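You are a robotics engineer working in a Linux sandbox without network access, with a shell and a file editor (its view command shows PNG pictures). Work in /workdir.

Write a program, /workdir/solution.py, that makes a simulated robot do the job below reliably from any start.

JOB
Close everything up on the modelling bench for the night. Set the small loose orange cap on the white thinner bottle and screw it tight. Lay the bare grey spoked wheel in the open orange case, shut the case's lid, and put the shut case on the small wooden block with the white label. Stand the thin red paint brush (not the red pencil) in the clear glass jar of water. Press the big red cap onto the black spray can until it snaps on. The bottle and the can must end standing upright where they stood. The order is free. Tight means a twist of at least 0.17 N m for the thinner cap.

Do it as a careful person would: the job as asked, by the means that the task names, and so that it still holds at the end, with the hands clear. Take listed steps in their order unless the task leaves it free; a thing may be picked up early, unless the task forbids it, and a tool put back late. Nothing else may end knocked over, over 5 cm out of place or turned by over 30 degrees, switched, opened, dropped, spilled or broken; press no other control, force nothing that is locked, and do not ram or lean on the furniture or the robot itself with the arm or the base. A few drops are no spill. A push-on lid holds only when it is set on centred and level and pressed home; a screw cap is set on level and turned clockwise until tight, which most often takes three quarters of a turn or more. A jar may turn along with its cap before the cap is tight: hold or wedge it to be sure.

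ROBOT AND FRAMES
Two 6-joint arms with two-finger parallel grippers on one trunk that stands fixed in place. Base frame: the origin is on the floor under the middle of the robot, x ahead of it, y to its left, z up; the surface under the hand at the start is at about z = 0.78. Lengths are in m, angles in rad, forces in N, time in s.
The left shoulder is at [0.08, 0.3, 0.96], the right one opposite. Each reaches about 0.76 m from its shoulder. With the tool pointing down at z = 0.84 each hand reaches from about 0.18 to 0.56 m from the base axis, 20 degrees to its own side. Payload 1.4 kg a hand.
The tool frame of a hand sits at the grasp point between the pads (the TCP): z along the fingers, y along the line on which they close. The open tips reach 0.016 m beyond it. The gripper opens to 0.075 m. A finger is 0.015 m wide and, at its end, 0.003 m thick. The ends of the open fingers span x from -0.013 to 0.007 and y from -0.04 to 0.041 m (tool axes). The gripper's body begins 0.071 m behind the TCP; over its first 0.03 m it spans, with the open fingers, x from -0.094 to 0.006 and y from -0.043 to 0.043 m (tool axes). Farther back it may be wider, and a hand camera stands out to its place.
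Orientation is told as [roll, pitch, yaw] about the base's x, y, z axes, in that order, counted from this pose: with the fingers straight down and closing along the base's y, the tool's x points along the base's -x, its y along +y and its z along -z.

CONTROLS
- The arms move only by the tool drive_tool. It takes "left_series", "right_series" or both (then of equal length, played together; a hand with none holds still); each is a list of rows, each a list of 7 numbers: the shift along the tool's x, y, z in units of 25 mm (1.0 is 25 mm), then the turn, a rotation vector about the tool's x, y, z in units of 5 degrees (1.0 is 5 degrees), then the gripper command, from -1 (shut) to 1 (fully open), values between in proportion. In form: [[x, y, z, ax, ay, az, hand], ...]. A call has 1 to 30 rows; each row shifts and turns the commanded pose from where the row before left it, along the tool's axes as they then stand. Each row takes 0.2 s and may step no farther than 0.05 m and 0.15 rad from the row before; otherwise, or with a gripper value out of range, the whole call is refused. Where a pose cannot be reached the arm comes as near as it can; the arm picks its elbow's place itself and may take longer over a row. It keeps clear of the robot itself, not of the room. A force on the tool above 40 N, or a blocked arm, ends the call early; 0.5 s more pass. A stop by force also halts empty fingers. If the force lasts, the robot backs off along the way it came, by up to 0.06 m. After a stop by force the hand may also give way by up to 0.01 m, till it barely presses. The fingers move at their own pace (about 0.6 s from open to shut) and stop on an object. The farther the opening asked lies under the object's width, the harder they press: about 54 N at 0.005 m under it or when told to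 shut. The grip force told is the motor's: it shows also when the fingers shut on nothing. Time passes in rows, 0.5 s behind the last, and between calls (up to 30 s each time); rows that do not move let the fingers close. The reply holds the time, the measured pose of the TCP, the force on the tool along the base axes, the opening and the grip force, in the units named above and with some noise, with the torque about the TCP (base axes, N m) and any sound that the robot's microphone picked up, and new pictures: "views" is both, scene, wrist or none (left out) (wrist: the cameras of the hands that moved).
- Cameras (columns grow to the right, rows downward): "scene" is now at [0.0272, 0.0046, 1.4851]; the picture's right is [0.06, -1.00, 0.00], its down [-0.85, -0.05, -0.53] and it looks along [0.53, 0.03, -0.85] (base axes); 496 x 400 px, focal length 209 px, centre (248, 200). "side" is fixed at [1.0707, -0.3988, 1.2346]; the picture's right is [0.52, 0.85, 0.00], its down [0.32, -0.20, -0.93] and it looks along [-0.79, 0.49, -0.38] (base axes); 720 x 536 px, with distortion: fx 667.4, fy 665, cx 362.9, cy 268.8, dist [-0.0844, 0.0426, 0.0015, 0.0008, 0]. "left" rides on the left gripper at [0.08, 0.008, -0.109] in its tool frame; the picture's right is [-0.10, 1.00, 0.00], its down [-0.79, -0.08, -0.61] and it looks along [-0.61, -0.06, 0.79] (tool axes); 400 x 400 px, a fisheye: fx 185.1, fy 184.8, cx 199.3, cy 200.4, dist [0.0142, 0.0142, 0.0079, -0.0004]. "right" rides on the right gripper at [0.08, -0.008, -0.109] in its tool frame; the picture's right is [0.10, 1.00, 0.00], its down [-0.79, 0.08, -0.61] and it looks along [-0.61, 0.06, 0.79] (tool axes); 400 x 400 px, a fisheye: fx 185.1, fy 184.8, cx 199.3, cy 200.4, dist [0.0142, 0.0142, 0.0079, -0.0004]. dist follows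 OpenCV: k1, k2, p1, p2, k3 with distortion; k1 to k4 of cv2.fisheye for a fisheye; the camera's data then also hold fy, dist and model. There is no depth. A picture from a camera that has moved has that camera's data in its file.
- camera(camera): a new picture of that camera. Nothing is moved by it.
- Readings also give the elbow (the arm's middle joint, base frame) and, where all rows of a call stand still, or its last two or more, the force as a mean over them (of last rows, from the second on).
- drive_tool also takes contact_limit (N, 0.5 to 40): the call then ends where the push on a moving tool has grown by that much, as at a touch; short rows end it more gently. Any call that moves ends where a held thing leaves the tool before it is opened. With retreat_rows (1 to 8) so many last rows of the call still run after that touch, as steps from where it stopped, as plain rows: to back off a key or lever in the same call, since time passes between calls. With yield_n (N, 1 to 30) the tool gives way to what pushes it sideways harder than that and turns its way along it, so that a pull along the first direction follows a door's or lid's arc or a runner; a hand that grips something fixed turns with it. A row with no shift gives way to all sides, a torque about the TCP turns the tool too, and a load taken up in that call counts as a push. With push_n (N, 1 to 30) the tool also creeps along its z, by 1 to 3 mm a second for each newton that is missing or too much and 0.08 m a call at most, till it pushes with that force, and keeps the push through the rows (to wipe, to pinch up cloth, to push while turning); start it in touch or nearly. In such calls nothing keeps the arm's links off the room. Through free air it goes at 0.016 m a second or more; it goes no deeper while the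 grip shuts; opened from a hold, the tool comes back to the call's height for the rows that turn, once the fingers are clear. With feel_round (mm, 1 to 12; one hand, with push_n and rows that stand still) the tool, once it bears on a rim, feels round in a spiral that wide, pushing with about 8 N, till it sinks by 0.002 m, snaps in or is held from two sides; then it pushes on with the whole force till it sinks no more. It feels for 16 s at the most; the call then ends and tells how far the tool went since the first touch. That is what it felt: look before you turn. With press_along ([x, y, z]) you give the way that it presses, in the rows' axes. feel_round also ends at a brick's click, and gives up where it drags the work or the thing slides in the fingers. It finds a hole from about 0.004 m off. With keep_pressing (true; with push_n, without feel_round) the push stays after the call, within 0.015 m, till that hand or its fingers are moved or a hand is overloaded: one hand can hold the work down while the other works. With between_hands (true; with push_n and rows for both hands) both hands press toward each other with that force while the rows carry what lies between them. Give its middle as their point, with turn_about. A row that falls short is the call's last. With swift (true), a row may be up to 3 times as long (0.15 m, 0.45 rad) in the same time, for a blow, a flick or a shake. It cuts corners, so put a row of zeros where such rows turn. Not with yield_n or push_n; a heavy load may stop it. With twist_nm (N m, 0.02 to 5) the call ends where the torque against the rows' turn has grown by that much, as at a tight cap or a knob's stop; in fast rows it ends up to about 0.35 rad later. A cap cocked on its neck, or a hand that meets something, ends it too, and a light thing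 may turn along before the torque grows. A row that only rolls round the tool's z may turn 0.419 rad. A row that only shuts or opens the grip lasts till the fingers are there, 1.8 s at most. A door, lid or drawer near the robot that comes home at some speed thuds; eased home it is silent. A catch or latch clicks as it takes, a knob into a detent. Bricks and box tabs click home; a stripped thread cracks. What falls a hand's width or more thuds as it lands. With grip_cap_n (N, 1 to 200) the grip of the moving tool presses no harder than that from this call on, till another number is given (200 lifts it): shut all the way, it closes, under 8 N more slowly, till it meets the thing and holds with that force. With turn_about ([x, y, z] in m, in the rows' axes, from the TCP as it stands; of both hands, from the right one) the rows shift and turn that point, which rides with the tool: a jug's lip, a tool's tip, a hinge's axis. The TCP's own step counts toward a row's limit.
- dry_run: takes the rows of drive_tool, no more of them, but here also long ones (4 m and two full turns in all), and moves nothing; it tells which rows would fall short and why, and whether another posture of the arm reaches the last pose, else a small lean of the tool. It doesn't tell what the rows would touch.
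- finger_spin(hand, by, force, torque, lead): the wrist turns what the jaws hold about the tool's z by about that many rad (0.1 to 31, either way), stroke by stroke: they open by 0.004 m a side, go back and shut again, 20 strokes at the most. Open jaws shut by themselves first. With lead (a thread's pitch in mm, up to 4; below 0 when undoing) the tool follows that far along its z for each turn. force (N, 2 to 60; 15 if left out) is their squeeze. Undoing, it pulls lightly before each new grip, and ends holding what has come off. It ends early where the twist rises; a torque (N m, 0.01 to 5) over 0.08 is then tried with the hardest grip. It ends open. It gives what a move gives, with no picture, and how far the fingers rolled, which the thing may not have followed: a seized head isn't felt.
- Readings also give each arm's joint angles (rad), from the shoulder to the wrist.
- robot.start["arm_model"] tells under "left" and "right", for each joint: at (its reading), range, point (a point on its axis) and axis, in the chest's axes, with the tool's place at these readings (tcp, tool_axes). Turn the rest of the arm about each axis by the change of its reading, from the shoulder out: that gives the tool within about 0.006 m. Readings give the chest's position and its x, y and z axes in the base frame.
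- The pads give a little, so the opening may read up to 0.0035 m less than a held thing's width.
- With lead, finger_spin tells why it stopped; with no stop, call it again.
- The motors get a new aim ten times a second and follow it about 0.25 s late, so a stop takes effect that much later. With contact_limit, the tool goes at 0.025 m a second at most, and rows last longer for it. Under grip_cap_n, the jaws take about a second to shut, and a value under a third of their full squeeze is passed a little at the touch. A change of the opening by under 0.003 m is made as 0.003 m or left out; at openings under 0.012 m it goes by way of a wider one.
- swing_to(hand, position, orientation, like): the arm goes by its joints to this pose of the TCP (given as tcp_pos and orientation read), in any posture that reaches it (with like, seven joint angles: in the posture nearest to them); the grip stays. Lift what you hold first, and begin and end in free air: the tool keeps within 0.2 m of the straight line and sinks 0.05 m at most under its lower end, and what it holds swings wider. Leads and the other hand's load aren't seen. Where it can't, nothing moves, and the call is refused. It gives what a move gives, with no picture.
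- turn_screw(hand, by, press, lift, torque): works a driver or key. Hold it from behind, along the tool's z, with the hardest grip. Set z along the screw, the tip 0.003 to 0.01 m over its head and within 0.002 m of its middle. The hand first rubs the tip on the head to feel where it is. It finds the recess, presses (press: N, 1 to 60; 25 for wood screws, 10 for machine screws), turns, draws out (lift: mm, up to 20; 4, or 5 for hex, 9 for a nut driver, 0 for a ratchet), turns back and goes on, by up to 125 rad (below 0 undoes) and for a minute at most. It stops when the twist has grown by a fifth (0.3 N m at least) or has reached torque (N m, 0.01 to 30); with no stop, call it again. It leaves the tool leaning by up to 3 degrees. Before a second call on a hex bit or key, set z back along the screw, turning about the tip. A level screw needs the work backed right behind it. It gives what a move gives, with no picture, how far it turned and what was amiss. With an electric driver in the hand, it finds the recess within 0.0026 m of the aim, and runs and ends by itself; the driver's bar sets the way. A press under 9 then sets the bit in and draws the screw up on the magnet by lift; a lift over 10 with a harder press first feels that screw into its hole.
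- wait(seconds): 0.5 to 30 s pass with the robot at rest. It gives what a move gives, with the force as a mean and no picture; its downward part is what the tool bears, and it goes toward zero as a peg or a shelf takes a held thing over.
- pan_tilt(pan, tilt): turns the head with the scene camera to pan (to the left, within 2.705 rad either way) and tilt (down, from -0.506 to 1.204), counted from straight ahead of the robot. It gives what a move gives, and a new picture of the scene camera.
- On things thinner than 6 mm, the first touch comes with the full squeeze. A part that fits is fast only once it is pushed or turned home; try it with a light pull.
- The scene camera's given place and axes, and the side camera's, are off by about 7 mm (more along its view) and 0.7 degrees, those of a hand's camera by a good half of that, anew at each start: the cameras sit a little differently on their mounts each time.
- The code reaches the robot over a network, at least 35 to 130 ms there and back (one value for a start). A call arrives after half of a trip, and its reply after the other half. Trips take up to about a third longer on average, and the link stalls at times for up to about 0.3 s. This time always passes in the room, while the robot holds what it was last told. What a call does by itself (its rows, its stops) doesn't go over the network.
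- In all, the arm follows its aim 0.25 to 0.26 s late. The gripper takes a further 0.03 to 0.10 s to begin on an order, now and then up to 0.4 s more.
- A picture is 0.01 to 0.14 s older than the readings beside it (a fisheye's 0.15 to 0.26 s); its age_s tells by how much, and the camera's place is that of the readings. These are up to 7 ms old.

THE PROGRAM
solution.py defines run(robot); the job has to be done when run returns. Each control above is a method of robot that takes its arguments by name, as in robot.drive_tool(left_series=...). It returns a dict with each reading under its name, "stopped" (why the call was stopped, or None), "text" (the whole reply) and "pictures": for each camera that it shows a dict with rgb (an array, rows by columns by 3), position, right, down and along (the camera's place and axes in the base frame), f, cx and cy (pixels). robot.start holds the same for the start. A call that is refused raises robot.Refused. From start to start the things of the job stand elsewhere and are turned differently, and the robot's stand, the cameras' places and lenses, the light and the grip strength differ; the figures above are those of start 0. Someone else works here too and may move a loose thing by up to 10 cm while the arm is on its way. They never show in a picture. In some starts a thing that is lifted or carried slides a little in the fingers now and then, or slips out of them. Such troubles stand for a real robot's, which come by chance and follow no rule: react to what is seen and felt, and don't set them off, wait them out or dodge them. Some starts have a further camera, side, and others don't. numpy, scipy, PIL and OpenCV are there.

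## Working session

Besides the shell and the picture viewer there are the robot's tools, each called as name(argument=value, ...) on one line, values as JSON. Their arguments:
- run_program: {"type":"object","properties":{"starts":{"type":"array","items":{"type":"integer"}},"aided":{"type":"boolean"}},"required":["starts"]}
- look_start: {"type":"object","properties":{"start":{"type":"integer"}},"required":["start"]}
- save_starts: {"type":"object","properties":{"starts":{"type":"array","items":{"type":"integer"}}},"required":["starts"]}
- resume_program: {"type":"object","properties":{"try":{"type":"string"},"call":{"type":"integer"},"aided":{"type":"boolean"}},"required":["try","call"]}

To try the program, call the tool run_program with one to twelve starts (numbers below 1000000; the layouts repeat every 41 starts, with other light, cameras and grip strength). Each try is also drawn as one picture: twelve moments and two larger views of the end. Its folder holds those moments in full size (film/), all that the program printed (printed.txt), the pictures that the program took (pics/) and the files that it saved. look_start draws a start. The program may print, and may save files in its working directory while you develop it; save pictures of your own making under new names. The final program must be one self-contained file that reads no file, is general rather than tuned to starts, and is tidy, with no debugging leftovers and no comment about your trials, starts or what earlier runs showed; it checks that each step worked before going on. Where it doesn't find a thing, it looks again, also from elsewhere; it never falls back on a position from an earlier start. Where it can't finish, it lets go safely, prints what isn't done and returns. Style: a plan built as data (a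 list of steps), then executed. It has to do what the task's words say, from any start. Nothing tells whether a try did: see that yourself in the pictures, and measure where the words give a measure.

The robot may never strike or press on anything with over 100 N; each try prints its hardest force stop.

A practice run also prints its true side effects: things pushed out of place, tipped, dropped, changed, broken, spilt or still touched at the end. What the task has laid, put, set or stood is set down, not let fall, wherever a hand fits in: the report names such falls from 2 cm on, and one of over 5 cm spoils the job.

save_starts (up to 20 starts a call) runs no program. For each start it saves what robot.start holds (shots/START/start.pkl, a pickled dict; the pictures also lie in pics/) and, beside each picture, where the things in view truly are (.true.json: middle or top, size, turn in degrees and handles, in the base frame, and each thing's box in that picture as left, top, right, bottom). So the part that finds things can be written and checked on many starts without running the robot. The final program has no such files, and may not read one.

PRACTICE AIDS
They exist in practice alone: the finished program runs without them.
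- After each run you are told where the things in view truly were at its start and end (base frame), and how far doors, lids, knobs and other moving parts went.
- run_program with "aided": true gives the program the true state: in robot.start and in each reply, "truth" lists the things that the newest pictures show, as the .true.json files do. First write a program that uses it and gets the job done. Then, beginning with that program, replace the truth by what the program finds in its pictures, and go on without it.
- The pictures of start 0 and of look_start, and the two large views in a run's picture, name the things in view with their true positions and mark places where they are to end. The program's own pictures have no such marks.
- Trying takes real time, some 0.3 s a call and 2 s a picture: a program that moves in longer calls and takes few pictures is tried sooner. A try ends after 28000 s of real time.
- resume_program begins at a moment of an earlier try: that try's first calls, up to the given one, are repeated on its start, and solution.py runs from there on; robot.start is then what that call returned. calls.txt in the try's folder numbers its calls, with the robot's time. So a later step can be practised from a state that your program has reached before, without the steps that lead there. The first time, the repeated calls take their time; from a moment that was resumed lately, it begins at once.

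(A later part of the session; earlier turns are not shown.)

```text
start 111: the program ran to its end; ended at 501 s after 279 calls; force stops 0; side effects: none; picture: runs/031_start111/film.png
truly, at the start (base frame, m): thinner bottle middle [0.428, -0.094, 0.838], turned -168.0 degrees; grey spoked wheel middle [0.294, -0.133, 0.787], turned 157.0 degrees; parts case top [0.252, -0.009, 0.782], turned -67.0 degrees; parts case lid middle [0.29, 0.007, 0.839], turned to 100.0 degrees (shut 0.0, open 115.0); orange parts case middle [0.252, -0.009, 0.792], turned -67.0 degrees; wooden display base middle [0.461, 0.074, 0.789], turned -8.0 degrees; red paint brush middle [0.319, 0.284, 0.783], turned -6.0 degrees; rinsing jar middle [0.588, 0.093, 0.822], turned 59.0 degrees; spray can middle [0.347, 0.111, 0.869], turned -74.0 degrees; lid middle [0.45, 0.26, 0.806], turned -90.0 degrees; thinner cap middle [0.41, -0.22, 0.787], turned -90.0 degrees; timer dial middle [0.525, -0.335, 0.828], turned to 0.0 degrees (shut 0.0, open 355.0); kitchen timer middle [0.525, -0.335, 0.797], turned -90.0 degrees; black computer mouse middle [0.58, -0.219, 0.801], turned -87.0 degrees; steel parts dish middle [0.545, -0.455, 0.801], turned -90.0 degrees; right mouse button middle [0.606, -0.235, 0.81], turned to -0.0 degrees (shut 0.0, open 2.0)
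truly, at the end (base frame, m): thinner bottle middle [0.428, -0.096, 0.838], turned -169.0 degrees; grey spoked wheel middle [0.462, 0.086, 0.806], turned 27.0 degrees; parts case top [0.462, 0.071, 0.799], turned -98.0 degrees; parts case lid middle [0.461, 0.072, 0.823], turned to 0.2 degrees (shut 0.0, open 115.0); orange parts case middle [0.462, 0.072, 0.809], turned -98.0 degrees; wooden display base middle [0.461, 0.074, 0.789], turned -8.0 degrees; red paint brush middle [0.608, 0.087, 0.856], turned 162.0 degrees; rinsing jar middle [0.588, 0.093, 0.822], turned 59.0 degrees; spray can middle [0.347, 0.112, 0.869], turned -74.0 degrees; instruction sheet middle [0.31, -0.62, 0.78], its own corners [[0.217, -0.775, 0.78], [0.424, -0.76, 0.78], [0.403, -0.465, 0.78], [0.196, -0.48, 0.781]], 100% lying open; wooden stirrer middle [0.507, 0.605, 0.781], turned -88.0 degrees; tweezer leg middle [0.487, -0.659, 0.784], turned to -0.0 degrees (shut 0.0, open 6.0); steel tweezers middle [0.493, -0.667, 0.784], turned -90.0 degrees; yellow paint brush middle [0.542, 0.591, 0.782], turned -96.0 degrees; pencil middle [0.55, -0.575, 0.784], turned -2.0 degrees; blue paint brush middle [0.581, 0.615, 0.783], turned -85.0 degrees
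truly, parts that move: parts case lid turns from 0 (shut) to 115 (open) degrees: 100 at the start, -0 to 100 on the way, 0.2 at the end; timer dial turns from 0 (shut) to 355 (open) degrees: 0 at the start, 0 to 0 on the way, 0 at the end; right mouse button turns from 0 (shut) to 2 (open) degrees: -0 at the start, -0 to -0 on the way, -0 at the end; left mouse button turns from 0 (shut) to 2 (open) degrees: -0 at the start, -0 to -0 on the way, -0 at the end; tweezer leg turns from 0 (shut) to 6 (open) degrees: -0 at the start, -0 to -0 on the way, -0 at the end; lamp head turns from -25 (shut) to 45 (open) degrees: 0 at the start, 0 to 0 on the way, 0 at the end; nipper handle turns from 0 (shut) to 18 (open) degrees: -0 at the start, -0 to -0 on the way, -0 at the end

start 83: the program ran to its end; ended at 881 s after 487 calls; force stops 0; side effects: primer tipped; primer was pushed out of place; picture: runs/031_start83/film.png
truly, at the start (base frame, m): thinner bottle middle [0.428, -0.154, 0.838], turned 20.0 degrees; grey spoked wheel middle [0.315, -0.261, 0.787], turned -151.0 degrees; parts case top [0.306, -0.106, 0.782], turned -145.0 degrees; parts case lid middle [0.33, -0.14, 0.839], turned to 100.0 degrees (shut 0.0, open 115.0); orange parts case middle [0.306, -0.106, 0.792], turned -145.0 degrees; wooden display base middle [0.408, 0.062, 0.789], turned -13.0 degrees; red paint brush middle [0.288, 0.19, 0.783], turned 107.0 degrees; rinsing jar middle [0.542, 0.153, 0.819], turned 3.0 degrees; spray can middle [0.391, 0.251, 0.869], turned -120.0 degrees; lid middle [0.5, 0.26, 0.806], turned -90.0 degrees; thinner cap middle [0.46, -0.22, 0.787], turned -90.0 degrees; timer dial middle [0.575, -0.335, 0.828], turned to 0.0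 degrees (shut 0.0, open 355.0); kitchen timer middle [0.575, -0.335, 0.797], turned -90.0 degrees; narrow sprue middle [0.698, 0.257, 0.787], turned -90.0 degrees; black computer mouse middle [0.63, -0.219, 0.801], turned -87.0 degrees; steel parts dish middle [0.595, -0.455, 0.801], turned -90.0 degrees
truly, at the end (base frame, m): thinner bottle middle [0.427, -0.155, 0.838], turned 19.0 degrees; grey spoked wheel middle [0.302, -0.111, 0.789], turned -9.0 degrees; parts case top [0.307, -0.108, 0.782], turned -144.0 degrees; parts case lid middle [0.306, -0.107, 0.806], turned to -0.0 degrees (shut 0.0, open 115.0); orange parts case middle [0.307, -0.108, 0.792], turned -144.0 degrees; wooden display base middle [0.408, 0.065, 0.789], turned -15.0 degrees; red paint brush middle [0.36, -0.056, 0.802], turned 20.0 degrees; rinsing jar middle [0.542, 0.153, 0.819], turned 3.0 degrees; spray can middle [0.27, 0.268, 0.813], turned -100.0 degrees; instruction sheet middle [0.36, -0.62, 0.78], its own corners [[0.267, -0.775, 0.78], [0.474, -0.76, 0.78], [0.453, -0.465, 0.78], [0.246, -0.48, 0.781]], 100% lying open; tweezer leg middle [0.537, -0.659, 0.784], turned to -0.0 degrees (shut 0.0, open 6.0); lid middle [0.526, 0.398, 0.806], turned -100.0 degrees; steel tweezers middle [0.543, -0.667, 0.784], turned -90.0 degrees; wooden stirrer middle [0.557, 0.605, 0.781], turned -88.0 degrees; yellow paint brush middle [0.592, 0.591, 0.782], turned -96.0 degrees; pencil middle [0.6, -0.575, 0.784], turned -2.0 degrees
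truly, parts that move: parts case lid turns from 0 (shut) to 115 (open) degrees: 100 at the start, -0 to 100 on the way, -0 at the end; timer dial turns from 0 (shut) to 355 (open) degrees: 0 at the start, 0 to 0 on the way, 0 at the end; lamp head turns from -25 (shut) to 45 (open) degrees: 0 at the start, 0 to 0 on the way, 0 at the end; right mouse button turns from 0 (shut) to 2 (open) degrees: -0 at the start, -0 to -0 on the way, -0 at the end; left mouse button turns from 0 (shut) to 2 (open) degrees: -0 at the start, -0 to -0 on the way, -0 at the end; tweezer leg turns from 0 (shut) to 6 (open) degrees: -0 at the start, -0 to -0 on the way, -0 at the end; scroll wheel turns from 0 (shut) to 360 (open) degrees: 0 at the start, 0 to 0 on the way, 0 at the end; top drawer unit drawer slides from 0 (shut) to 455 (open) mm: 0 at the start, 0 to 0 on the way, 0 at the end
Trouble in the step to put the case on the block: the left hand does not get to the case
Trouble in the step to put the case on the block: stopped in row 4 (left hand): the held thing left the tool; the commanded pose is now the measured one
Trouble in the step to press the red cap onto the can: the red cap does not snap on
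Trouble in the step to press the red cap onto the can: the can is not to be seen
crash

start 86: the program ran to its end; ended at 475 s after 251 calls; force stops 0; side effects: none; picture: runs/031_start86/film.png
truly, at the start (base frame, m): thinner bottle middle [0.426, -0.108, 0.838], turned 92.0 degrees; grey spoked wheel middle [0.312, -0.105, 0.787], turned 10.0 degrees; parts case top [0.341, -0.002, 0.782], turned 135.0 degrees; parts case lid middle [0.312, -0.031, 0.839], turned to 100.0 degrees (shut 0.0, open 115.0); orange parts case middle [0.341, -0.002, 0.792], turned 135.0 degrees; wooden display base middle [0.498, 0.006, 0.789], turned -112.0 degrees; red paint brush middle [0.387, 0.262, 0.783], turned -97.0 degrees; rinsing jar middle [0.614, 0.204, 0.822], turned -82.0 degrees; spray can middle [0.482, 0.21, 0.869], turned -72.0 degrees; lid middle [0.5, 0.31, 0.806], turned -90.0 degrees; thinner cap middle [0.46, -0.17, 0.787], turned -90.0 degrees; timer dial middle [0.575, -0.285, 0.828], turned to 0.0 degrees (shut 0.0, open 355.0); kitchen timer middle [0.575, -0.285, 0.797], turned -90.0 degrees; steel parts dish middle [0.595, -0.405, 0.801], turned -90.0 degrees; black computer mouse middle [0.63, -0.169, 0.801], turned -87.0 degrees; instruction sheet middle [0.36, -0.57, 0.78], its own corners [[0.267, -0.725, 0.78], [0.474, -0.71, 0.78], [0.453, -0.415, 0.78], [0.246, -0.43, 0.781]], 100% lying open
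truly, at the end (base frame, m): thinner bottle middle [0.424, -0.111, 0.838], turned 92.0 degrees; grey spoked wheel middle [0.506, 0.004, 0.805], turned -140.0 degrees; parts case top [0.506, 0.002, 0.798], turned 158.0 degrees; parts case lid middle [0.506, 0.003, 0.822], turned to -0.0 degrees (shut 0.0, open 115.0); orange parts case middle [0.506, 0.002, 0.808], turned 158.0 degrees; wooden display base middle [0.498, 0.006, 0.789], turned -112.0 degrees; red paint brush middle [0.625, 0.186, 0.856], turned 117.0 degrees; rinsing jar middle [0.614, 0.204, 0.822], turned -82.0 degrees; spray can middle [0.481, 0.21, 0.869], turned -72.0 degrees; instruction sheet middle [0.36, -0.57, 0.78], its own corners [[0.267, -0.725, 0.78], [0.474, -0.71, 0.78], [0.453, -0.415, 0.78], [0.246, -0.43, 0.781]], 100% lying open; tweezer leg middle [0.537, -0.609, 0.784], turned to -0.0 degrees (shut 0.0, open 6.0); steel tweezers middle [0.543, -0.617, 0.784], turned -90.0 degrees; wooden stirrer middle [0.557, 0.655, 0.781], turned -88.0 degrees; pencil middle [0.6, -0.525, 0.784], turned -2.0 degrees; yellow paint brush middle [0.592, 0.641, 0.782], turned -96.0 degrees; lid middle [0.481, 0.21, 0.953], turned -29.0 degrees
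truly, parts that move: parts case lid turns from 0 (shut) to 115 (open) degrees: 100 at the start, -0 to 100.1 on the way, -0 at the end; timer dial turns from 0 (shut) to 355 (open) degrees: 0 at the start, 0 to 0 on the way, 0 at the end; right mouse button turns from 0 (shut) to 2 (open) degrees: -0 at the start, -0 to -0 on the way, -0 at the end; tweezer leg turns from 0 (shut) to 6 (open) degrees: -0 at the start, -0 to -0 on the way, -0 at the end; left mouse button turns from 0 (shut) to 2 (open) degrees: -0 at the start, -0 to -0 on the way, -0 at the end; scroll wheel turns from 0 (shut) to 360 (open) degrees: 0 at the start, 0 to 0 on the way, 0 at the end; lamp head turns from -25 (shut) to 45 (open) degrees: 0 at the start, 0 to 0 on the way, 0 at the end

start 87: the program ran to its end; ended at 442 s after 224 calls; force stops 0; side effects: none; picture: runs/031_start87/film.png
truly, at the start (base frame, m): thinner bottle middle [0.334, -0.187, 0.838], turned 109.0 degrees; grey spoked wheel middle [0.382, -0.336, 0.787], turned -120.0 degrees; parts case top [0.287, -0.102, 0.782], turned 12.0 degrees; parts case lid middle [0.278, -0.062, 0.839], turned to 100.0 degrees (shut 0.0, open 115.0); orange parts case middle [0.287, -0.102, 0.792], turned 12.0 degrees; wooden display base middle [0.503, -0.124, 0.789], turned -174.0 degrees; red paint brush middle [0.251, 0.187, 0.783], turned 82.0 degrees; rinsing jar middle [0.643, 0.07, 0.822], turned -179.0 degrees; spray can middle [0.429, 0.099, 0.869], turned -52.0 degrees; thinner cap middle [0.46, -0.27, 0.787], turned -90.0 degrees; lid middle [0.5, 0.21, 0.806], turned -90.0 degrees; timer dial middle [0.575, -0.385, 0.828], turned to 0.0 degrees (shut 0.0, open 355.0); kitchen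 timer middle [0.575, -0.385, 0.797], turned -90.0 degrees; black computer mouse middle [0.63, -0.269, 0.801], turned -87.0 degrees; right mouse button middle [0.656, -0.285, 0.81], turned to -0.0 degrees (shut 0.0, open 2.0); left mouse button middle [0.653, -0.25, 0.81], turned to -0.0 degrees (shut 0.0, open 2.0)
truly, at the end (base frame, m): thinner bottle middle [0.332, -0.189, 0.838], turned 108.0 degrees; grey spoked wheel middle [0.505, -0.121, 0.805], turned -20.0 degrees; parts case top [0.505, -0.121, 0.798], turned 6.0 degrees; parts case lid middle [0.505, -0.123, 0.822], turned to -0.0 degrees (shut 0.0, open 115.0); orange parts case middle [0.505, -0.121, 0.808], turned 6.0 degrees; wooden display base middle [0.503, -0.124, 0.789], turned -174.0 degrees; red paint brush middle [0.655, 0.053, 0.856], turned 128.0 degrees; rinsing jar middle [0.643, 0.07, 0.822], turned -179.0 degrees; spray can middle [0.428, 0.1, 0.869], turned -52.0 degrees; instruction sheet middle [0.36, -0.67, 0.78], its own corners [[0.267, -0.825, 0.78], [0.474, -0.81, 0.78], [0.453, -0.515, 0.78], [0.246, -0.53, 0.781]], 100% lying open; wooden stirrer middle [0.557, 0.555, 0.781], turned -88.0 degrees; tweezer leg middle [0.537, -0.709, 0.784], turned to -0.0 degrees (shut 0.0, open 6.0); yellow paint brush middle [0.592, 0.541, 0.782], turned -96.0 degrees; thinner cap middle [0.332, -0.189, 0.892], turned 9.0 degrees; steel parts dish middle [0.595, -0.505, 0.801], turned -90.0 degrees; pencil middle [0.6, -0.625, 0.784], turned -2.0 degrees
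truly, parts that move: parts case lid turns from 0 (shut) to 115 (open) degrees: 100 at the start, -0 to 100 on the way, -0 at the end; timer dial turns from 0 (shut) to 355 (open) degrees: 0 at the start, 0 to 0 on the way, 0 at the end; right mouse button turns from 0 (shut) to 2 (open) degrees: -0 at the start, -0 to -0 on the way, -0 at the end; left mouse button turns from 0 (shut) to 2 (open) degrees: -0 at the start, -0 to -0 on the way, -0 at the end; tweezer leg turns from 0 (shut) to 6 (open) degrees: -0 at the start, -0 to -0 on the way, -0 at the end; scroll wheel turns from 0 (shut) to 360 (open) degrees: 0 at the start, 0 to 0 on the way, 0 at the end; lamp head turns from -25 (shut) to 45 (open) degrees: 0 at the start, 0 to 0 on the way, 0 at the end

start 89: the program ran to its end; ended at 521 s after 270 calls; force stops 0; side effects: none; picture: runs/031_start89/film.png
truly, at the start (base frame, m): thinner bottle middle [0.487, -0.112, 0.838], turned -145.0 degrees; grey spoked wheel middle [0.314, -0.115, 0.787], turned -81.0 degrees; parts case top [0.344, -0.015, 0.782], turned -47.0 degrees; parts case lid middle [0.374, 0.013, 0.839], turned to 100.0 degrees (shut 0.0, open 115.0); orange parts case middle [0.344, -0.015, 0.792], turned -47.0 degrees; wooden display base middle [0.567, 0.012, 0.79], turned 69.0 degrees; red paint brush middle [0.503, 0.35, 0.783], turned 0.0 degrees; rinsing jar middle [0.708, 0.166, 0.822], turned 13.0 degrees; spray can middle [0.476, 0.167, 0.869], turned -141.0 degrees; thinner cap middle [0.51, -0.22, 0.787], turned -90.0 degrees; lid middle [0.55, 0.26, 0.806], turned -90.0 degrees; timer dial middle [0.625, -0.335, 0.828], turned to 0.0 degrees (shut 0.0, open 355.0); kitchen timer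 middle [0.625, -0.335, 0.797], turned -90.0 degrees; steel parts dish middle [0.645, -0.455, 0.801], turned -90.0 degrees; black computer mouse middle [0.68, -0.219, 0.801], turned -87.0 degrees; right mouse button middle [0.706, -0.235, 0.81], turned to -0.0 degrees (shut 0.0, open 2.0)
truly, at the end (base frame, m): thinner bottle middle [0.492, -0.115, 0.838], turned -145.0 degrees; grey spoked wheel middle [0.572, 0.01, 0.808], turned -42.0 degrees; parts case top [0.571, 0.011, 0.801], turned -21.0 degrees; parts case lid middle [0.569, 0.01, 0.824], turned to -0.0 degrees (shut 0.0, open 115.0); orange parts case middle [0.57, 0.011, 0.811], turned -21.0 degrees; wooden display base middle [0.567, 0.012, 0.79], turned 69.0 degrees; red paint brush middle [0.724, 0.153, 0.856], turned 138.0 degrees; rinsing jar middle [0.708, 0.166, 0.822], turned 13.0 degrees; spray can middle [0.475, 0.167, 0.869], turned -140.0 degrees; instruction sheet middle [0.41, -0.62, 0.78], its own corners [[0.317, -0.775, 0.78], [0.524, -0.76, 0.78], [0.503, -0.465, 0.78], [0.296, -0.48, 0.781]], 100% lying open; wooden stirrer middle [0.607, 0.605, 0.781], turned -88.0 degrees; tweezer leg middle [0.587, -0.659, 0.784], turned to -0.0 degrees (shut 0.0, open 6.0)
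truly, parts that move: parts case lid turns from 0 (shut) to 115 (open) degrees: 100 at the start, -0 to 100 on the way, -0 at the end; timer dial turns from 0 (shut) to 355 (open) degrees: 0 at the start, 0 to 0 on the way, 0 at the end; right mouse button turns from 0 (shut) to 2 (open) degrees: -0 at the start, -0 to -0 on the way, -0 at the end; left mouse button turns from 0 (shut) to 2 (open) degrees: -0 at the start, -0 to -0 on the way, -0 at the end; tweezer leg turns from 0 (shut) to 6 (open) degrees: -0 at the start, -0 to -0 on the way, -0 at the end; scroll wheel turns from 0 (shut) to 360 (open) degrees: 0 at the start, 0 to 0 on the way, 0 at the end; lamp head turns from -25 (shut) to 45 (open) degrees: 0 at the start, 0 to 0 on the way, 0 at the end
```

```bash
cd /workdir && python3 dev/sum.py 031 | cut -c1-200 | tail -30; grep -n "STOCK\|TROUBLE\|=====\|miss\|CRASH" runs/031_start83/log.txt | cut -c1-330
```

```text
031_start101 cap z892 red z953 bottle 3 can 1 blk 0 jar 0 tw [0.29, 0.29, 0.38, 0.53] 5 gap [-0.1] lid ['0.11'] brush ['0.88'] Fmax 15#228 {} stock
031_start111 cap z892 red z953 bottle 2 can 1 blk 0 jar 0 tw [0.26, 0.43] 2 gap [-1.4] lid ['0.16'] brush ['0.87'] Fmax 13#266 {} stock
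031_start118 cap z892 red z953 bottle 3 can 0 blk 0 jar 0 tw [0.23, 0.36, 0.53] 3 gap [-3.7] lid ['0.08'] brush ['0.80'] Fmax 17#251 {} stock
031_start129 cap z892 red z953 bottle 6 can 0 blk 0 jar 0 tw [0.18, 0.3, 0.33, 0.49] 4 gap [2.0] lid ['0.13'] brush ['0.71'] Fmax 14#232 {'jar': 0.6} stock
031_start72 cap z892 red z953 bottle 1 can 1 blk 0 jar 0 tw [0.17, 0.28, 0.29, 0.45] 4 gap [-0.2] lid ['0.25'] brush ['0.44'] Fmax 16#278 {} stock STOP row 4 (left): the arm was blocked;   
031_start74 cap z892 red z953 bottle 2 can 0 blk 0 jar 0 tw [0.3, 0.31, 0.38, 0.54] 5 gap [-3.0] lid ['0.09'] brush ['0.79'] Fmax 15#276 {'jar': 0.51} stock
031_start80 cap z892 red z953 bottle 4 can 0 blk 0 jar 0 tw [0.2, 0.28, 0.3, 0.45] 4 gap [-2.4] lid ['0.00'] brush ['0.77'] Fmax 12#49 {} stock
031_start83 cap z892 red z806 bottle 1 can 134 blk 3 jar 0 tw [0.21, 0.31, 0.41] 3 gap [-1.4] lid ['0.24'] brush [] Fmax 19#352 {'hred cap': 0.67, 'can': 0.64} stock TROUBLE the left hand does not get
031_start86 cap z892 red z953 bottle 4 can 1 blk 0 jar 0 tw [0.13, 0.29, 0.36, 0.54] 4 gap [-1.7] lid ['0.07'] brush ['0.42'] Fmax 14#221 {} stock
031_start87 cap z892 red z953 bottle 3 can 1 blk 0 jar 0 tw [0.24, 0.37, 0.49] 3 gap [-3.0] lid ['0.12'] brush ['0.93'] Fmax 13#189 {} stock
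031_start89 cap z892 red z953 bottle 6 can 1 blk 0 jar 0 tw [0.3, 0.44] 2 gap [0.4] lid ['0.14'] brush ['0.78'] Fmax 13#221 {} stock
031_start97 cap z892 red z953 bottle 6 can 1 blk 0 jar 0 tw [0.28, 0.3, 0.37, 0.54] 5 gap [0.6] lid ['0.13'] brush ['0.87'] Fmax 16#209 {'jar': 0.67} stock
4:   miss [ 0.5 -0.4 -0.2  0.9 -0.1  0.4]
15:STOCK 19 views 41s|red cap e[-2 2 -2] (1.08)|case e[-1 0 0] yaw1 (1.04)|can e[-2 2 -1] (1.15)|orange cap e[-1 1 -1] (1.06)|wheel e[-1 1 1] (1.04)|bottle e[-1 1 -1] (1.30)|block e[-2 0 -2] yaw0 (1.17)|brush e[-1 0 -1] yaw0 (1.12)|jar e[-3 2 -2] (1.03)|lid open
16:===== set the orange cap on the bottle
116:===== lay the wheel in the case
166:===== shut the case
181:===== put the case on the block
232:TROUBLE the left hand does not get to the case
236:   miss [ 0.2  1.  -0.  -1.2  0.1 -0.1]
245:   miss [-0.  -0.1  0.5 -1.1 -0.3 -0.2]
268:STOCK 13 views 38s|red cap e[-1 1 -2] (1.05)|case e[-2 0 0] yaw0 (1.11)|can e[-2 1 0] (1.17)|orange cap e[-1 1 -1] ON(1.09)|wheel NONEON(1.04)|bottle e[-1 2 0] (1.55)|block e[-2 0 -2] yaw-0 (1.18)|brush e[-1 1 -1] yaw0 (1.11)|jar e[-2 2 -2] (1.02)|
269:===== put the case on the block
301:TROUBLE stopped in row 4 (left hand): the held thing left the tool; the commanded pose is now the measured one
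312:   miss [ 0.4 -0.1  1.1 -1.7  0.2  0.2]
317:   miss [-0.2 -0.1 -1.   1.3 -0.3 -0. ]
338:STOCK 13 views 39s|red cap e[-1 2 -2] (1.02)|case e[-2 1 0] yaw1 (1.12)|can e[-2 2 0] (1.25)|orange cap e[-1 1 -1] ON(1.06)|wheel NONEON(1.04)|bottle e[0 2 1] (1.44)|block e[-1 0 -2] yaw-0 (1.21)|brush e[-1 0 -1] yaw-0 (1.16)|jar e[-1 2 -3] (1.00)|
339:===== screw the orange cap tight
413:   miss [ 0.1 -1.2  1.8 -0.8  0.6  0.6]
422:   miss [-0.4  0.3  0.4 -0.9  0.3  0. ]
423:===== press the red cap onto the can
602:TROUBLE the red cap does not snap on
640:STOCK 13 views 50s|red cap e[-1 1 -1] tilt0/180(1.05)|case e[-2 1 0] yaw0 (1.12)|can NONE(0.59)|orange cap e[-1 2 2] ON(1.06)|wheel NONEON(1.04)|bottle e[-1 2 -1] (1.41)|block e[-2 0 -2] yaw0 (1.24)|brush NONE(0.60)|jar e[-2 2 -2] (1.03)|
641:===== press the red cap onto the can
642:TROUBLE the can is not to be seen
670:STOCK 12 views 45s|red cap e[ 0 2 -1] tilt0/180(1.05)|case e[-1 1 0] yaw0 (1.12)|can NONE(0.63)|orange cap e[-1 1 2] ON(1.06)|wheel NONEON(1.04)|bottle e[-1 1 0] (1.55)|block e[-2 0 -2] yaw0 (1.20)|brush NONE(0.23)|jar e[-2 2 -2] (1.03)|
671:CRASH Traceback (most recent call last):
```

View /workdir/runs/031_start83/film.png

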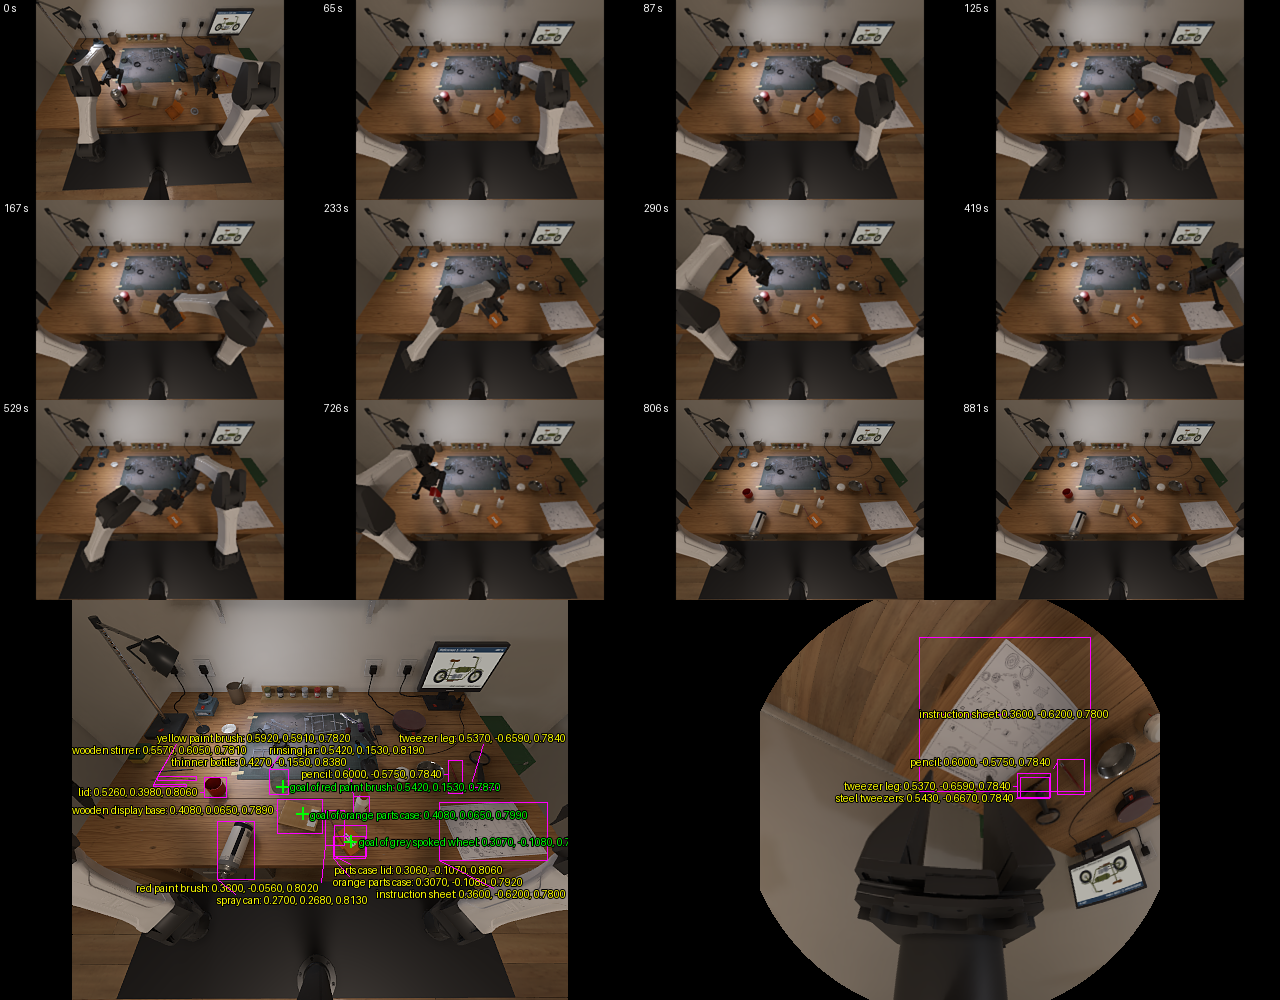

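```bash
cd /workdir && sed -n '181,236p;269,304p' runs/031_start83/log.txt | cut -c1-170
```

```text
===== put the case on the block
plan case 0.41 left q [-52.  49.  75.  52.   2. -90.] [-32.  49.  70.  56.   2. -22.]
  #111 t220  l n27 p[ 320 -105  868] F[-2  3  2] w74.9 g0   
  #112 t221  l n2 p[ 320 -106  868] F[-2  4  1] w74.9 g0   pic
      =  case e[ 1 -5  4] yaw-0 tilt0/0 sup 0.66/400 moved 11
  #113 t222  l n3 p[ 322 -116  852] F[-4  6  0] w74.9 g0   
  #114 t224  l n2 p[ 320 -119  853] F[-2  3 -1] w74.9 g0   
  #115 t224  l n2 p[ 321 -119  852] F[0 1 1] w74.9 g0   
  #116 t225  l n2 p[ 319 -118  852] F[ 6 -6  0] w74.9 g0   
  #117 t226  l n2 p[ 320 -116  851] F[-3  2  0] w74.9 g0   
  #118 t227  l n2 p[ 320 -116  851] F[-3  3  0] w74.9 g0   pic
      =  case e[ 2 -4  3] yaw-0 tilt0/0 sup 0.66/417 
  #119 t228  l n2 p[ 323 -119  852] F[ 0 -2  2] w74.9 g0   
  #120 t230  l n2 p[ 321 -116  852] F[-1  1  0] w74.9 g0   
  #121 t230  l n2 p[ 324 -116  852] F[-1 -1  1] w74.9 g0   
  #122 t231  l n2 p[ 323 -117  852] F[-1  2  0] w74.9 g0   
  #123 t232  l n2 p[ 323 -117  852] F[-1  1 -1] w74.9 g0   pic
      =  case e[ 2 -4  3] yaw-0 tilt0/0 sup 0.66/418 
  #124 t233  l n2 p[ 322 -118  851] F[ 2 -2 -1] w74.9 g0   
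  #125 t234  l n2 p[ 322 -117  851] F[ 3 -4 -1] w74.9 g0   
  #126 t235  l n2 p[ 320 -117  851] F[ 4 -4  0] w74.9 g0   
  #127 t236  l n2 p[ 321 -117  851] F[-3  4 -2] w74.9 g0   
  #128 t237  l n2 p[ 321 -117  851] F[ 1 -1 -1] w74.9 g0   pic
      =  case e[ 1 -4  3] yaw0 tilt0/0 sup 0.66/419 
  #129 t238  l n2 p[ 321 -117  851] F[1 0 0] w74.9 g0   
  #130 t239  l n2 p[ 321 -117  851] F[ 0  0 -2] w74.9 g0   
  #131 t240  l n2 p[ 320 -118  851] F[0 0 0] w74.9 g0   
  #132 t241  l n2 p[ 321 -118  852] F[-1  0 -2] w74.9 g0   
  #133 t243  l n5 p[ 322 -120  833] F[-4  6  6] w74.9 g0   
  #134 t244  l n3 p[ 322 -120  833] F[-1  1  8] w74.9 g0   
  #135 t245  l n3 p[ 322 -120  833] F[-5  7  7] w74.9 g0   
  #136 t246  l n3 p[ 322 -120  833] F[-3  4  5] w74.9 g0   
  #137 t248  l n3 p[ 322 -120  833] F[2 0 8] w74.9 g0   
  #138 t249  l n2 p[ 322 -120  833] F[ 1 -1  8] w74.9 g0   pic
      =  case e[ 0 -4  1] yaw1 tilt0/0 sup 0.69/437 
  #139 t250  l n3 p[ 322 -121  833] F[ 4 -3 10] w74.9 g0   
  #140 t251  l n3 p[ 322 -121  833] F[ 4 -4  9] w74.9 g0   
  #141 t252  l n3 p[ 322 -120  833] F[-3  4  8] w74.9 g0   
  #142 t254  l n3 p[ 322 -121  833] F[ 2 -1 10] w74.9 g0   
  #143 t254  l n2 p[ 321 -121  833] F[ 2 -1 10] w74.9 g0   pic
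      =  case e[-1 -5  1] yaw1 tilt0/0 sup 0.68/437 
  #144 t256  l n3 p[ 321 -121  833] F[1 2 9] w74.9 g0   
  #145 t257  l n3 p[ 321 -121  833] F[0 0 8] w74.9 g0   
  #146 t258  l n3 p[ 321 -121  833] F[-1  2  9] w74.9 g0   
  #147 t259  l n3 p[ 321 -121  833] F[ 3 -2  9] w74.9 g0   
  #148 t260  l n2 p[ 321 -121  833] F[ 3 -3 10] w74.9 g0   pic
      =  case e[-1 -5  1] yaw1 tilt0/0 sup 0.68/437 
  #149 t262  l n3 p[ 321 -121  833] F[ 1  1 10] w74.9 g0   
  #150 t263  l n3 p[ 321 -121  833] F[ 2 -1 10] w74.9 g0   
  #151 t264  l n3 p[ 321 -121  833] F[ 0  2 10] w74.9 g0   
  #152 t265  l n3 p[ 321 -121  833] F[ 4 -2 10] w74.9 g0   
TROUBLE the left hand does not get to the case
  #153 t266  l n2 p[ 321 -121  833] F[ 3 -2 10] w74.9 g0   
  #154 t267  l n3 p[ 321 -121  833] F[ 3 -2 10] w74.9 g0   
  #155 t269  l n5 p[ 324 -124  876] F[ 0  2 -2] w74.9 g0   
   miss [ 0.2  1.  -0.  -1.2  0.1 -0.1]
===== put the case on the block
plan case 0.43 left q [-52.  49.  74.  52.   2. -92.] [-32.  49.  70.  56.   2. -22.]
  #184 t356  l n27 p[ 313 -114  865] F[-1  1  2] w74.9 g0   
  #185 t357  l n2 p[ 313 -114  865] F[0 0 1] w74.9 g0   pic
      =  case e[ 1 -6  4] yaw-1 tilt0/0 sup 0.67/394 moved 8
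  #186 t359  l n3 p[ 319 -118  850] F[-4  6 -1] w74.9 g0   
  #187 t360  l n2 p[ 318 -119  852] F[-1  1  0] w74.9 g0   
  #188 t361  l n2 p[ 318 -118  849] F[ 2 -2  0] w74.9 g0   
  #189 t362  l n2 p[ 318 -118  849] F[ 2 -2  0] w74.9 g0   pic
      =  case e[ 2 -5  3] yaw-0 tilt0/0 sup 0.66/416 
  #190 t363  l n2 p[ 320 -115  848] F[ 2 -4  0] w74.9 g0   
  #191 t364  l n2 p[ 318 -115  847] F[ 2 -2 -1] w74.9 g0   
  #192 t365  l n2 p[ 320 -117  850] F[-1  2 -2] w74.9 g0   
  #193 t366  l n2 p[ 319 -117  850] F[-2  2 -1] w74.9 g0   
  #194 t367  l n2 p[ 319 -117  850] F[-2  3 -1] w74.9 g0   pic
      =  case e[ 1 -5  3] yaw-0 tilt0/0 sup 0.66/428 
  #195 t368  l n2 p[ 318 -118  850] F[0 0 2] w74.9 g0   
  #196 t369  l n2 p[ 317 -117  847] F[ 1 -1  0] w74.9 g0   
  #197 t370  l n2 p[ 318 -118  853] F[-2  4  0] w74.9 g0   
  #198 t370  l n2 p[ 318 -118  850] F[ 2 -2  1] w74.9 g0   
  #199 t372  l n2 p[ 318 -118  850] F[ 2 -2  1] w74.9 g0   pic
      =  case e[ 1 -5  3] yaw-0 tilt0/0 sup 0.66/439 
  #200 t373  l n5 p[ 317 -118  818] F[ 3 -4  1] w74.9 g0   
  #201 t374  l n2 p[ 318 -117  814] F[0 1 1] w74.9 g0   
  #202 t375  l n2 p[ 317 -117  814] F[ 1 -1  2] w74.9 g0   pic
      =  case e[ 1 -5  3] yaw0 tilt0/0 sup 0.70/399 
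  #203 t377  l n3 p[ 317 -117  814] F[-2  2  1] w64.4 g54   
  #204 t378  l n4 p[ 318 -116  824] F[ 0  0 -3] w64.4 g54   
  #205 t379  l n2 p[ 318 -116  824] F[ 0  0 -3] w64.4 g54   pic
   hidden 0.00
      = held case e[ 1 -4  5] yaw1 tilt1/1 sup 0.70/396 0.70/396 
  #206 t381  l n4 p[ 318 -117  858] F[-1  2  0] w0.0 g42 STOP row 4 (left): the held thing left the tool;   
TROUBLE stopped in row 4 (left hand): the held thing left the tool; the commanded pose is now the measured one
  #207 t382  l n2 p[ 318 -117  858] F[ 1 -1  0] w0.0 g42   
  #208 t383  l n2 p[ 318 -117  858] F[0 0 0] w0.0 g41   
  #209 t384  l n3 p[ 318 -117  858] F[0 0 0] w14.8 g0   
```

```bash
cd /workdir && sed -n '423,612p' runs/031_start83/log.txt | grep -v hidden | cut -c1-130
```

```text
===== press the red cap onto the can
plan red cap 0.97 left q [-5. 38. 87. 41.  8. 31.] [-8.  8. 96. 61.  2. -1.]
  #310 t598  l n19 p[499 255 884] F[-6  1  1] w74.5 g0   
  #311 t599  l n2 p[499 255 882] F[-2  1  1] w74.5 g0   pic
      =  red cap e[-1  0 -2] tilt0/0 sup 0.96/227 
  #312 t600  l n3 p[498 258 870] F[0 0 3] w74.5 g0   
  #313 t601  l n2 p[496 259 865] F[-1  0  1] w74.5 g0   
  #314 t602  l n2 p[496 259 865] F[-1  0  2] w74.5 g0   pic
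      =  red cap e[-1  2 -2] tilt0/0 sup 0.96/240 
  #315 t603  l n2 p[498 261 866] F[ 4 -1  0] w74.5 g0   
  #316 t604  l n2 p[497 261 866] F[2 0 1] w74.5 g0   
  #317 t605  l n2 p[497 261 866] F[3 0 1] w74.5 g0   pic
      =  red cap e[ 0  1 -1] tilt0/0 sup 0.96/242 
  #318 t607  l n5 p[500 260 832] F[-1  1  2] w74.5 g0   
  #319 t608  l n2 p[496 261 827] F[-2 -1  1] w74.5 g0   
  #320 t608  l n2 p[496 261 827] F[-2  0  1] w74.5 g0   pic
      =  red cap e[-1  1 -2] tilt0/0 sup 0.96/206 
  #321 t611  l n3 p[496 261 827] F[-1  0  2] w59.7 g16   
  #322 t613  l n4 p[495 260 840] F[-5  0 -2] w59.7 g17   
  #323 t614  l n2 p[497 260 843] F[ 2  0 -2] w59.7 g16   pic
      = held red cap e[ 0  1 -1] tilt1/0 sup 0.94/181 0.94/183 
  #324 t615  l n3 p[495 260 876] F[ 9 -1 -2] w59.7 g16   
   route 8 level
  #325 t619  l n12 p[ 388  250 1027] F[-2  2 -1] w59.3 g16   
  #326 t620  l n2 p[ 388  250 1027] F[2 0 1] w59.3 g16   pic
      = held red cap e[-1  0 -1] tilt0/1 sup 0.93/183 0.93/183 
      =  can e[-7  1 -1] tilt0/0 sup 0.36/323 
  #327 t621  l n2 p[ 382  247 1012] F[8 1 4] w63.2 g23   
  #328 t622  l n2 p[ 382  248 1012] F[-6  1 -5] w64.4 g24   
  #329 t623  l n2 p[ 383  248 1016] F[-4  0 -2] w64.4 g24   
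  #330 t624  l n2 p[ 384  247 1013] F[0 0 1] w64.4 g24   
  #331 t625  l n2 p[ 382  248 1012] F[ 4 -2  1] w64.4 g24   
  #332 t626  l n2 p[ 382  248 1012] F[ 4 -1  1] w64.4 g24   pic
      = held red cap e[-2  1  0] tilt1/2 sup 0.95/192 0.96/192 
      =  can e[-7  2 -1] tilt0/0 sup 0.33/301 0.33/301 
  #333 t628  l n3 p[383 249 998] F[ 5 -2  2] w64.4 g24   
  #334 t629  l n2 p[382 249 996] F[3 0 2] w64.4 g24   
  #335 t630  l n2 p[382 249 996] F[ 4 -1  1] w64.4 g24   pic
      = held red cap e[-1  1 -1] tilt0/0 sup 0.96/193 0.96/193 
      =  can e[ 3  0 -1] tilt0/0 sup 0.27/226 0.27/315 moved 10
  #336 t631  l n2 p[392 247 995] F[-6  1 -4] w64.4 g24   
  #337 t632  l n2 p[392 247 997] F[-4  0 -4] w64.4 g25   
  #338 t633  l n2 p[390 247 996] F[ 4 -1  1] w64.4 g24   
  #339 t634  l n2 p[390 247 996] F[ 5 -1  2] w64.4 g24   pic
      = held red cap e[-1  1 -1] tilt0/1 sup 0.95/190 0.95/190 
      =  can e[11 -8  1] tilt0/0 sup 0.37/215 moved 12
  #340 t636  l n3 p[401 237 997] F[-4  1 -2] w64.4 g24   
  #341 t637  l n2 p[401 238 997] F[-3  1 -3] w64.4 g24   
  #342 t638  l n2 p[401 238 998] F[-4  1 -2] w64.4 g24   pic
      = held red cap e[-1  1 -1] tilt1/1 sup 0.94/195 0.94/192 
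      =  can e[12 -4  1] tilt0/0 sup 0.35/317 
  #343 t639  l n2 p[401 241 997] F[-5  0 -3] w64.4 g24   
  #344 t640  l n2 p[403 243 997] F[-3  1 -2] w64.4 g24   
  #345 t641  l n2 p[401 242 996] F[ 0 -1 -1] w64.4 g24   
  #346 t643  l n7 p[406 241 988] F[3 0 6] w64.7 g20   
  #347 t644  l n4 p[403 241 980] F[1 0 6] w64.4 g21   
  #348 t646  l n4 p[402 243 975] F[0 0 5] w64.4 g21   
  #349 t647  l n4 p[402 243 973] F[-2  0  8] w64.4 g21   
  #350 t649  l n4 p[402 243 972] F[ 2  0 14] w64.4 g20   
  #351 t650  l n4 p[401 243 971] F[ 1  0 16] w64.4 g20   
  #352 t652  l n4 p[401 244 970] F[ 1  0 19] w64.4 g20   
  #353 t654  l n9 p[404 243 975] F[0 0 0] w64.4 g20   
  #354 t656  l n5 p[ 400  243 1012] F[-4  0 -4] w64.4 g20   
  #355 t656  l n2 p[ 402  242 1017] F[-2 -1 -2] w64.4 g19   
  #356 t657  l n2 p[ 402  243 1016] F[-1 -1  1] w64.4 g20   
  #357 t658  l n2 p[ 400  241 1013] F[-1  1  1] w64.4 g20   
  #358 t659  l n2 p[ 401  243 1014] F[-4  0 -3] w64.4 g19   
  #359 t660  l n2 p[ 400  243 1014] F[-2  0 -1] w64.4 g20   pic
      = held red cap e[ 0  2 -3] tilt7/15 sup 0.89/196 0.95/202 
      =  can e[25 -3  1] tilt0/0 sup 0.50/203 moved 14
  #360 t662  l n4 p[ 414  245 1019] F[ 3 -1  1] w64.4 g20   
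  #361 t663  l n2 p[ 415  244 1018] F[1 0 1] w64.4 g20   
  #362 t664  l n2 p[ 415  244 1018] F[ 1 -1  0] w64.4 g20   pic
      = held red cap e[-1  1 -3] tilt2/8 sup 0.88/199 0.96/199 
      =  can e[28 -5  1] tilt0/0 sup 0.41/337 
  #363 t665  l n2 p[ 417  242 1016] F[3 0 2] w64.4 g20   
  #364 t666  l n2 p[ 417  243 1017] F[3 0 1] w64.4 g20   
  #365 t667  l n2 p[ 417  243 1017] F[3 0 1] w64.4 g20   pic
      = held red cap e[-1  1 -2] tilt1/6 sup 0.89/201 0.97/199 
      =  can e[28 -6  1] tilt0/0 sup 0.37/350 
  #366 t668  l n2 p[ 417  243 1005] F[ 6 -1  8] w64.4 g20   
  #367 t669  l n2 p[ 416  241 1006] F[5 0 4] w64.4 g20   
  #368 t670  l n2 p[ 417  242 1004] F[1 0 7] w64.4 g20   
  #369 t671  l n2 p[ 417  242 1004] F[1 0 6] w64.4 g20   
  #370 t672  l n2 p[ 418  241 1003] F[-2  0  4] w64.4 g20   
  #371 t673  l n2 p[ 418  241 1003] F[-2  0  5] w64.4 g20   pic
      = held red cap e[-1  0 -4] tilt1/8 sup 0.86/201 0.95/199 
      =  can e[ 28 -10   1] tilt0/0 sup 0.36/352 
  #372 t674  l n2 p[ 416  240 1005] F[4 0 5] w64.4 g20   
  #373 t675  l n2 p[ 416  240 1005] F[-3  1  4] w64.4 g20   
  #374 t676  l n2 p[ 417  239 1004] F[-5  2  1] w64.4 g20   
  #375 t677  l n2 p[ 417  239 1004] F[-3  2  4] w64.4 g19   
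  #376 t678  l n2 p[ 417  239 1004] F[-2  1  4] w64.4 g20   pic
      = held red cap e[ 0 -1 -4] tilt1/7 sup 0.87/199 0.96/199 
      =  can e[ 29 -10   1] tilt0/0 sup 0.35/355 
  #377 t679  l n2 p[ 417  239 1005] F[3 0 5] w64.4 g20   
  #378 t680  l n2 p[ 418  239 1004] F[-1  1  4] w64.4 g20   
  #379 t681  l n2 p[ 418  239 1004] F[-3  1  4] w64.4 g20   
  #380 t682  l n2 p[ 418  239 1004] F[-4  0  2] w64.4 g20   
  #381 t683  l n2 p[ 418  239 1004] F[-4  1  2] w64.4 g20   pic
      = held red cap e[-1 -1 -4] tilt0/8 sup 0.87/202 0.96/199 
      =  can e[29 -8  1] tilt0/0 sup 0.35/362 
  #382 t685  l n7 p[427 240 989] F[ 3 -1  7] w64.4 g20   
  #383 t686  l n4 p[423 239 985] F[0 0 5] w64.4 g20   
  #384 t688  l n4 p[414 242 975] F[2 0 7] w64.4 g20   
  #385 t689  l n4 p[414 241 973] F[-1  0  7] w64.4 g20   
  #386 t691  l n4 p[415 242 971] F[ 2 -1 12] w64.4 g20   
  #387 t692  l n4 p[419 241 968] F[ 2  0 13] w64.4 g20   
  #388 t693  l n4 p[421 241 965] F[ 4  0 15] w64.4 g20   
  #389 t696  l n9 p[423 240 974] F[ 2  0 -3] w64.4 g20   
  #390 t698  l n6 p[ 416  241 1016] F[ 0  0 -2] w64.4 g21   
  #391 t698  l n2 p[ 418  240 1021] F[-4  0 -2] w64.4 g20   
  #392 t700  l n2 p[ 417  239 1018] F[ 2 -1  1] w64.4 g20   
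  #393 t700  l n2 p[ 417  239 1017] F[-2  0 -2] w64.4 g20   
  #394 t702  l n2 p[ 418  240 1020] F[-2  1 -2] w64.4 g20   
  #395 t702  l n2 p[ 418  240 1020] F[-2  0 -1] w64.4 g20   pic
      = held red cap e[19 -3 -6] tilt8/52 sup 0.60/174 0.66/171 moved 18
      =  can e[27 -5  2] tilt0/0 sup 0.34/456 
  #396 t704  l n4 p[ 402  246 1015] F[-5  0 -2] w64.4 g20   
  #397 t705  l n2 p[ 404  245 1018] F[-4  1 -2] w64.4 g20   
  #398 t706  l n2 p[ 404  245 1018] F[-4  0 -2] w64.4 g20   pic
      = held red cap e[ 18  -3 -10] tilt1/60 sup 0.62/178 0.68/169 
      =  can e[27 -5  1] tilt0/0 sup 0.41/336 
  #399 t707  l n2 p[ 403  244 1016] F[4 0 3] w64.4 g20   
  #400 t708  l n2 p[ 403  244 1016] F[4 0 2] w64.4 g20   pic
      = held red cap e[18 -4 -9] tilt1/59 sup 0.65/172 0.69/170 
      =  can e[27 -7  1] tilt0/0 sup 0.40/332 
  #401 t709  l n3 p[ 401  244 1015] F[ 2  0 10] w64.4 g20   
  #402 t710  l n3 p[ 401  244 1014] F[-4  2  8] w64.4 g20   
  #403 t712  l n3 p[ 402  244 1014] F[-4  1  7] w64.4 g20   
  #404 t713  l n3 p[ 402  244 1014] F[-3  1  8] w64.4 g19   
  #405 t714  l n3 p[ 402  243 1014] F[-3  3  8] w64.4 g20   
  #406 t715  l n2 p[ 403  243 1014] F[-2  1  8] w64.4 g20   pic
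      = held red cap e[ 18  -5 -10] tilt3/57 sup 0.64/172 0.70/166 
      =  can e[29 -7  1] tilt0/0 sup 0.37/344 
  #407 t716  l n3 p[ 405  244 1014] F[-3  0  6] w64.4 g20   
  #408 t718  l n3 p[ 405  242 1014] F[ 2  0 11] w64.4 g20   
  #409 t719  l n3 p[ 406  243 1014] F[-2  1  8] w64.4 g20   
  #410 t720  l n3 p[ 406  243 1014] F[ 2  1 12] w64.4 g21   
  #411 t721  l n2 p[ 408  243 1000] F[1 0 7] w64.4 g20   pic
      = held red cap e[14 -4 -8] tilt2/60 sup 0.57/175 0.60/172 
      =  can e[25 -6  1] tilt0/0 sup 0.39/354 
  #412 t722  l n2 p[409 242 999] F[-4  1 -1] w64.4 g20   
  #413 t723  l n2 p[409 242 999] F[-2  1 -1] w64.4 g20   
  #414 t724  l n2 p[409 242 999] F[0 0 3] w64.4 g20   
  #415 t725  l n2 p[409 243 999] F[2 0 3] w64.4 g20   
  #416 t726  l n2 p[409 243 999] F[1 0 3] w64.4 g20   pic
      = held red cap e[13 -3 -8] tilt3/61 sup 0.58/177 0.61/176 
      =  can e[26 -6  1] tilt0/0 sup 0.42/346 
  #417 t727  l n2 p[411 243 998] F[-4  1 -1] w64.4 g20   
  #418 t728  l n2 p[410 243 998] F[-3  0  0] w64.4 g20   
  #419 t729  l n2 p[410 242 998] F[-2  0  0] w64.4 g20   
  #420 t730  l n2 p[411 243 998] F[1 0 3] w64.4 g20   
  #421 t732  l n7 p[412 243 996] F[-4 -1 11] w64.4 g20   
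  #422 t733  l n4 p[414 242 994] F[-1  0 12] w64.4 g20   
  #423 t735  l n4 p[402 245 965] F[1 0 6] w58.5 g18   
  #424 t737  l n4 p[401 245 963] F[1 0 7] w58.5 g18   
  #425 t738  l n4 p[378 249 938] F[-1  1  1] w58.5 g18   
  #426 t740  l n4 p[371 250 933] F[-1  0  1] w58.5 g18  thud 
  #427 t741  l n4 p[362 252 925] F[-1  0  1] w58.5 g18   
  #428 t743  l n9 p[402 246 966] F[ 2  0 -1] w58.5 g18   
TROUBLE the red cap does not snap on
  #429 t744  l n2 p[402 246 966] F[ 1  0 -1] w58.5 g18   
  #430 t746  l n6 p[ 395  246 1031] F[-5  1 -5] w58.5 g18   
   route 8 level
  #431 t750  l n12 p[475 382 860] F[ 0 -1  2] w58.5 g18   
  #432 t753  l n10 p[476 382 825] F[-2 -1  1] w58.5 g18   
  #433 t754  l n3 p[477 383 824] F[1 0 1] w74.5 g0   
  #434 t756  l n4 p[477 383 851] F[ 1  0 -2] w74.5 g0   
  #435 t758  l n11 p[ 250  582 1020] F[2 2 0] w74.5 g0   
  #436 t761  l n10 p[ 380  352 1054] F[3 2 2] w74.5 g0   
  #437 t762  l n2 p[ 380  352 1054] F[3 1 2] w74.5 g0   pic
```

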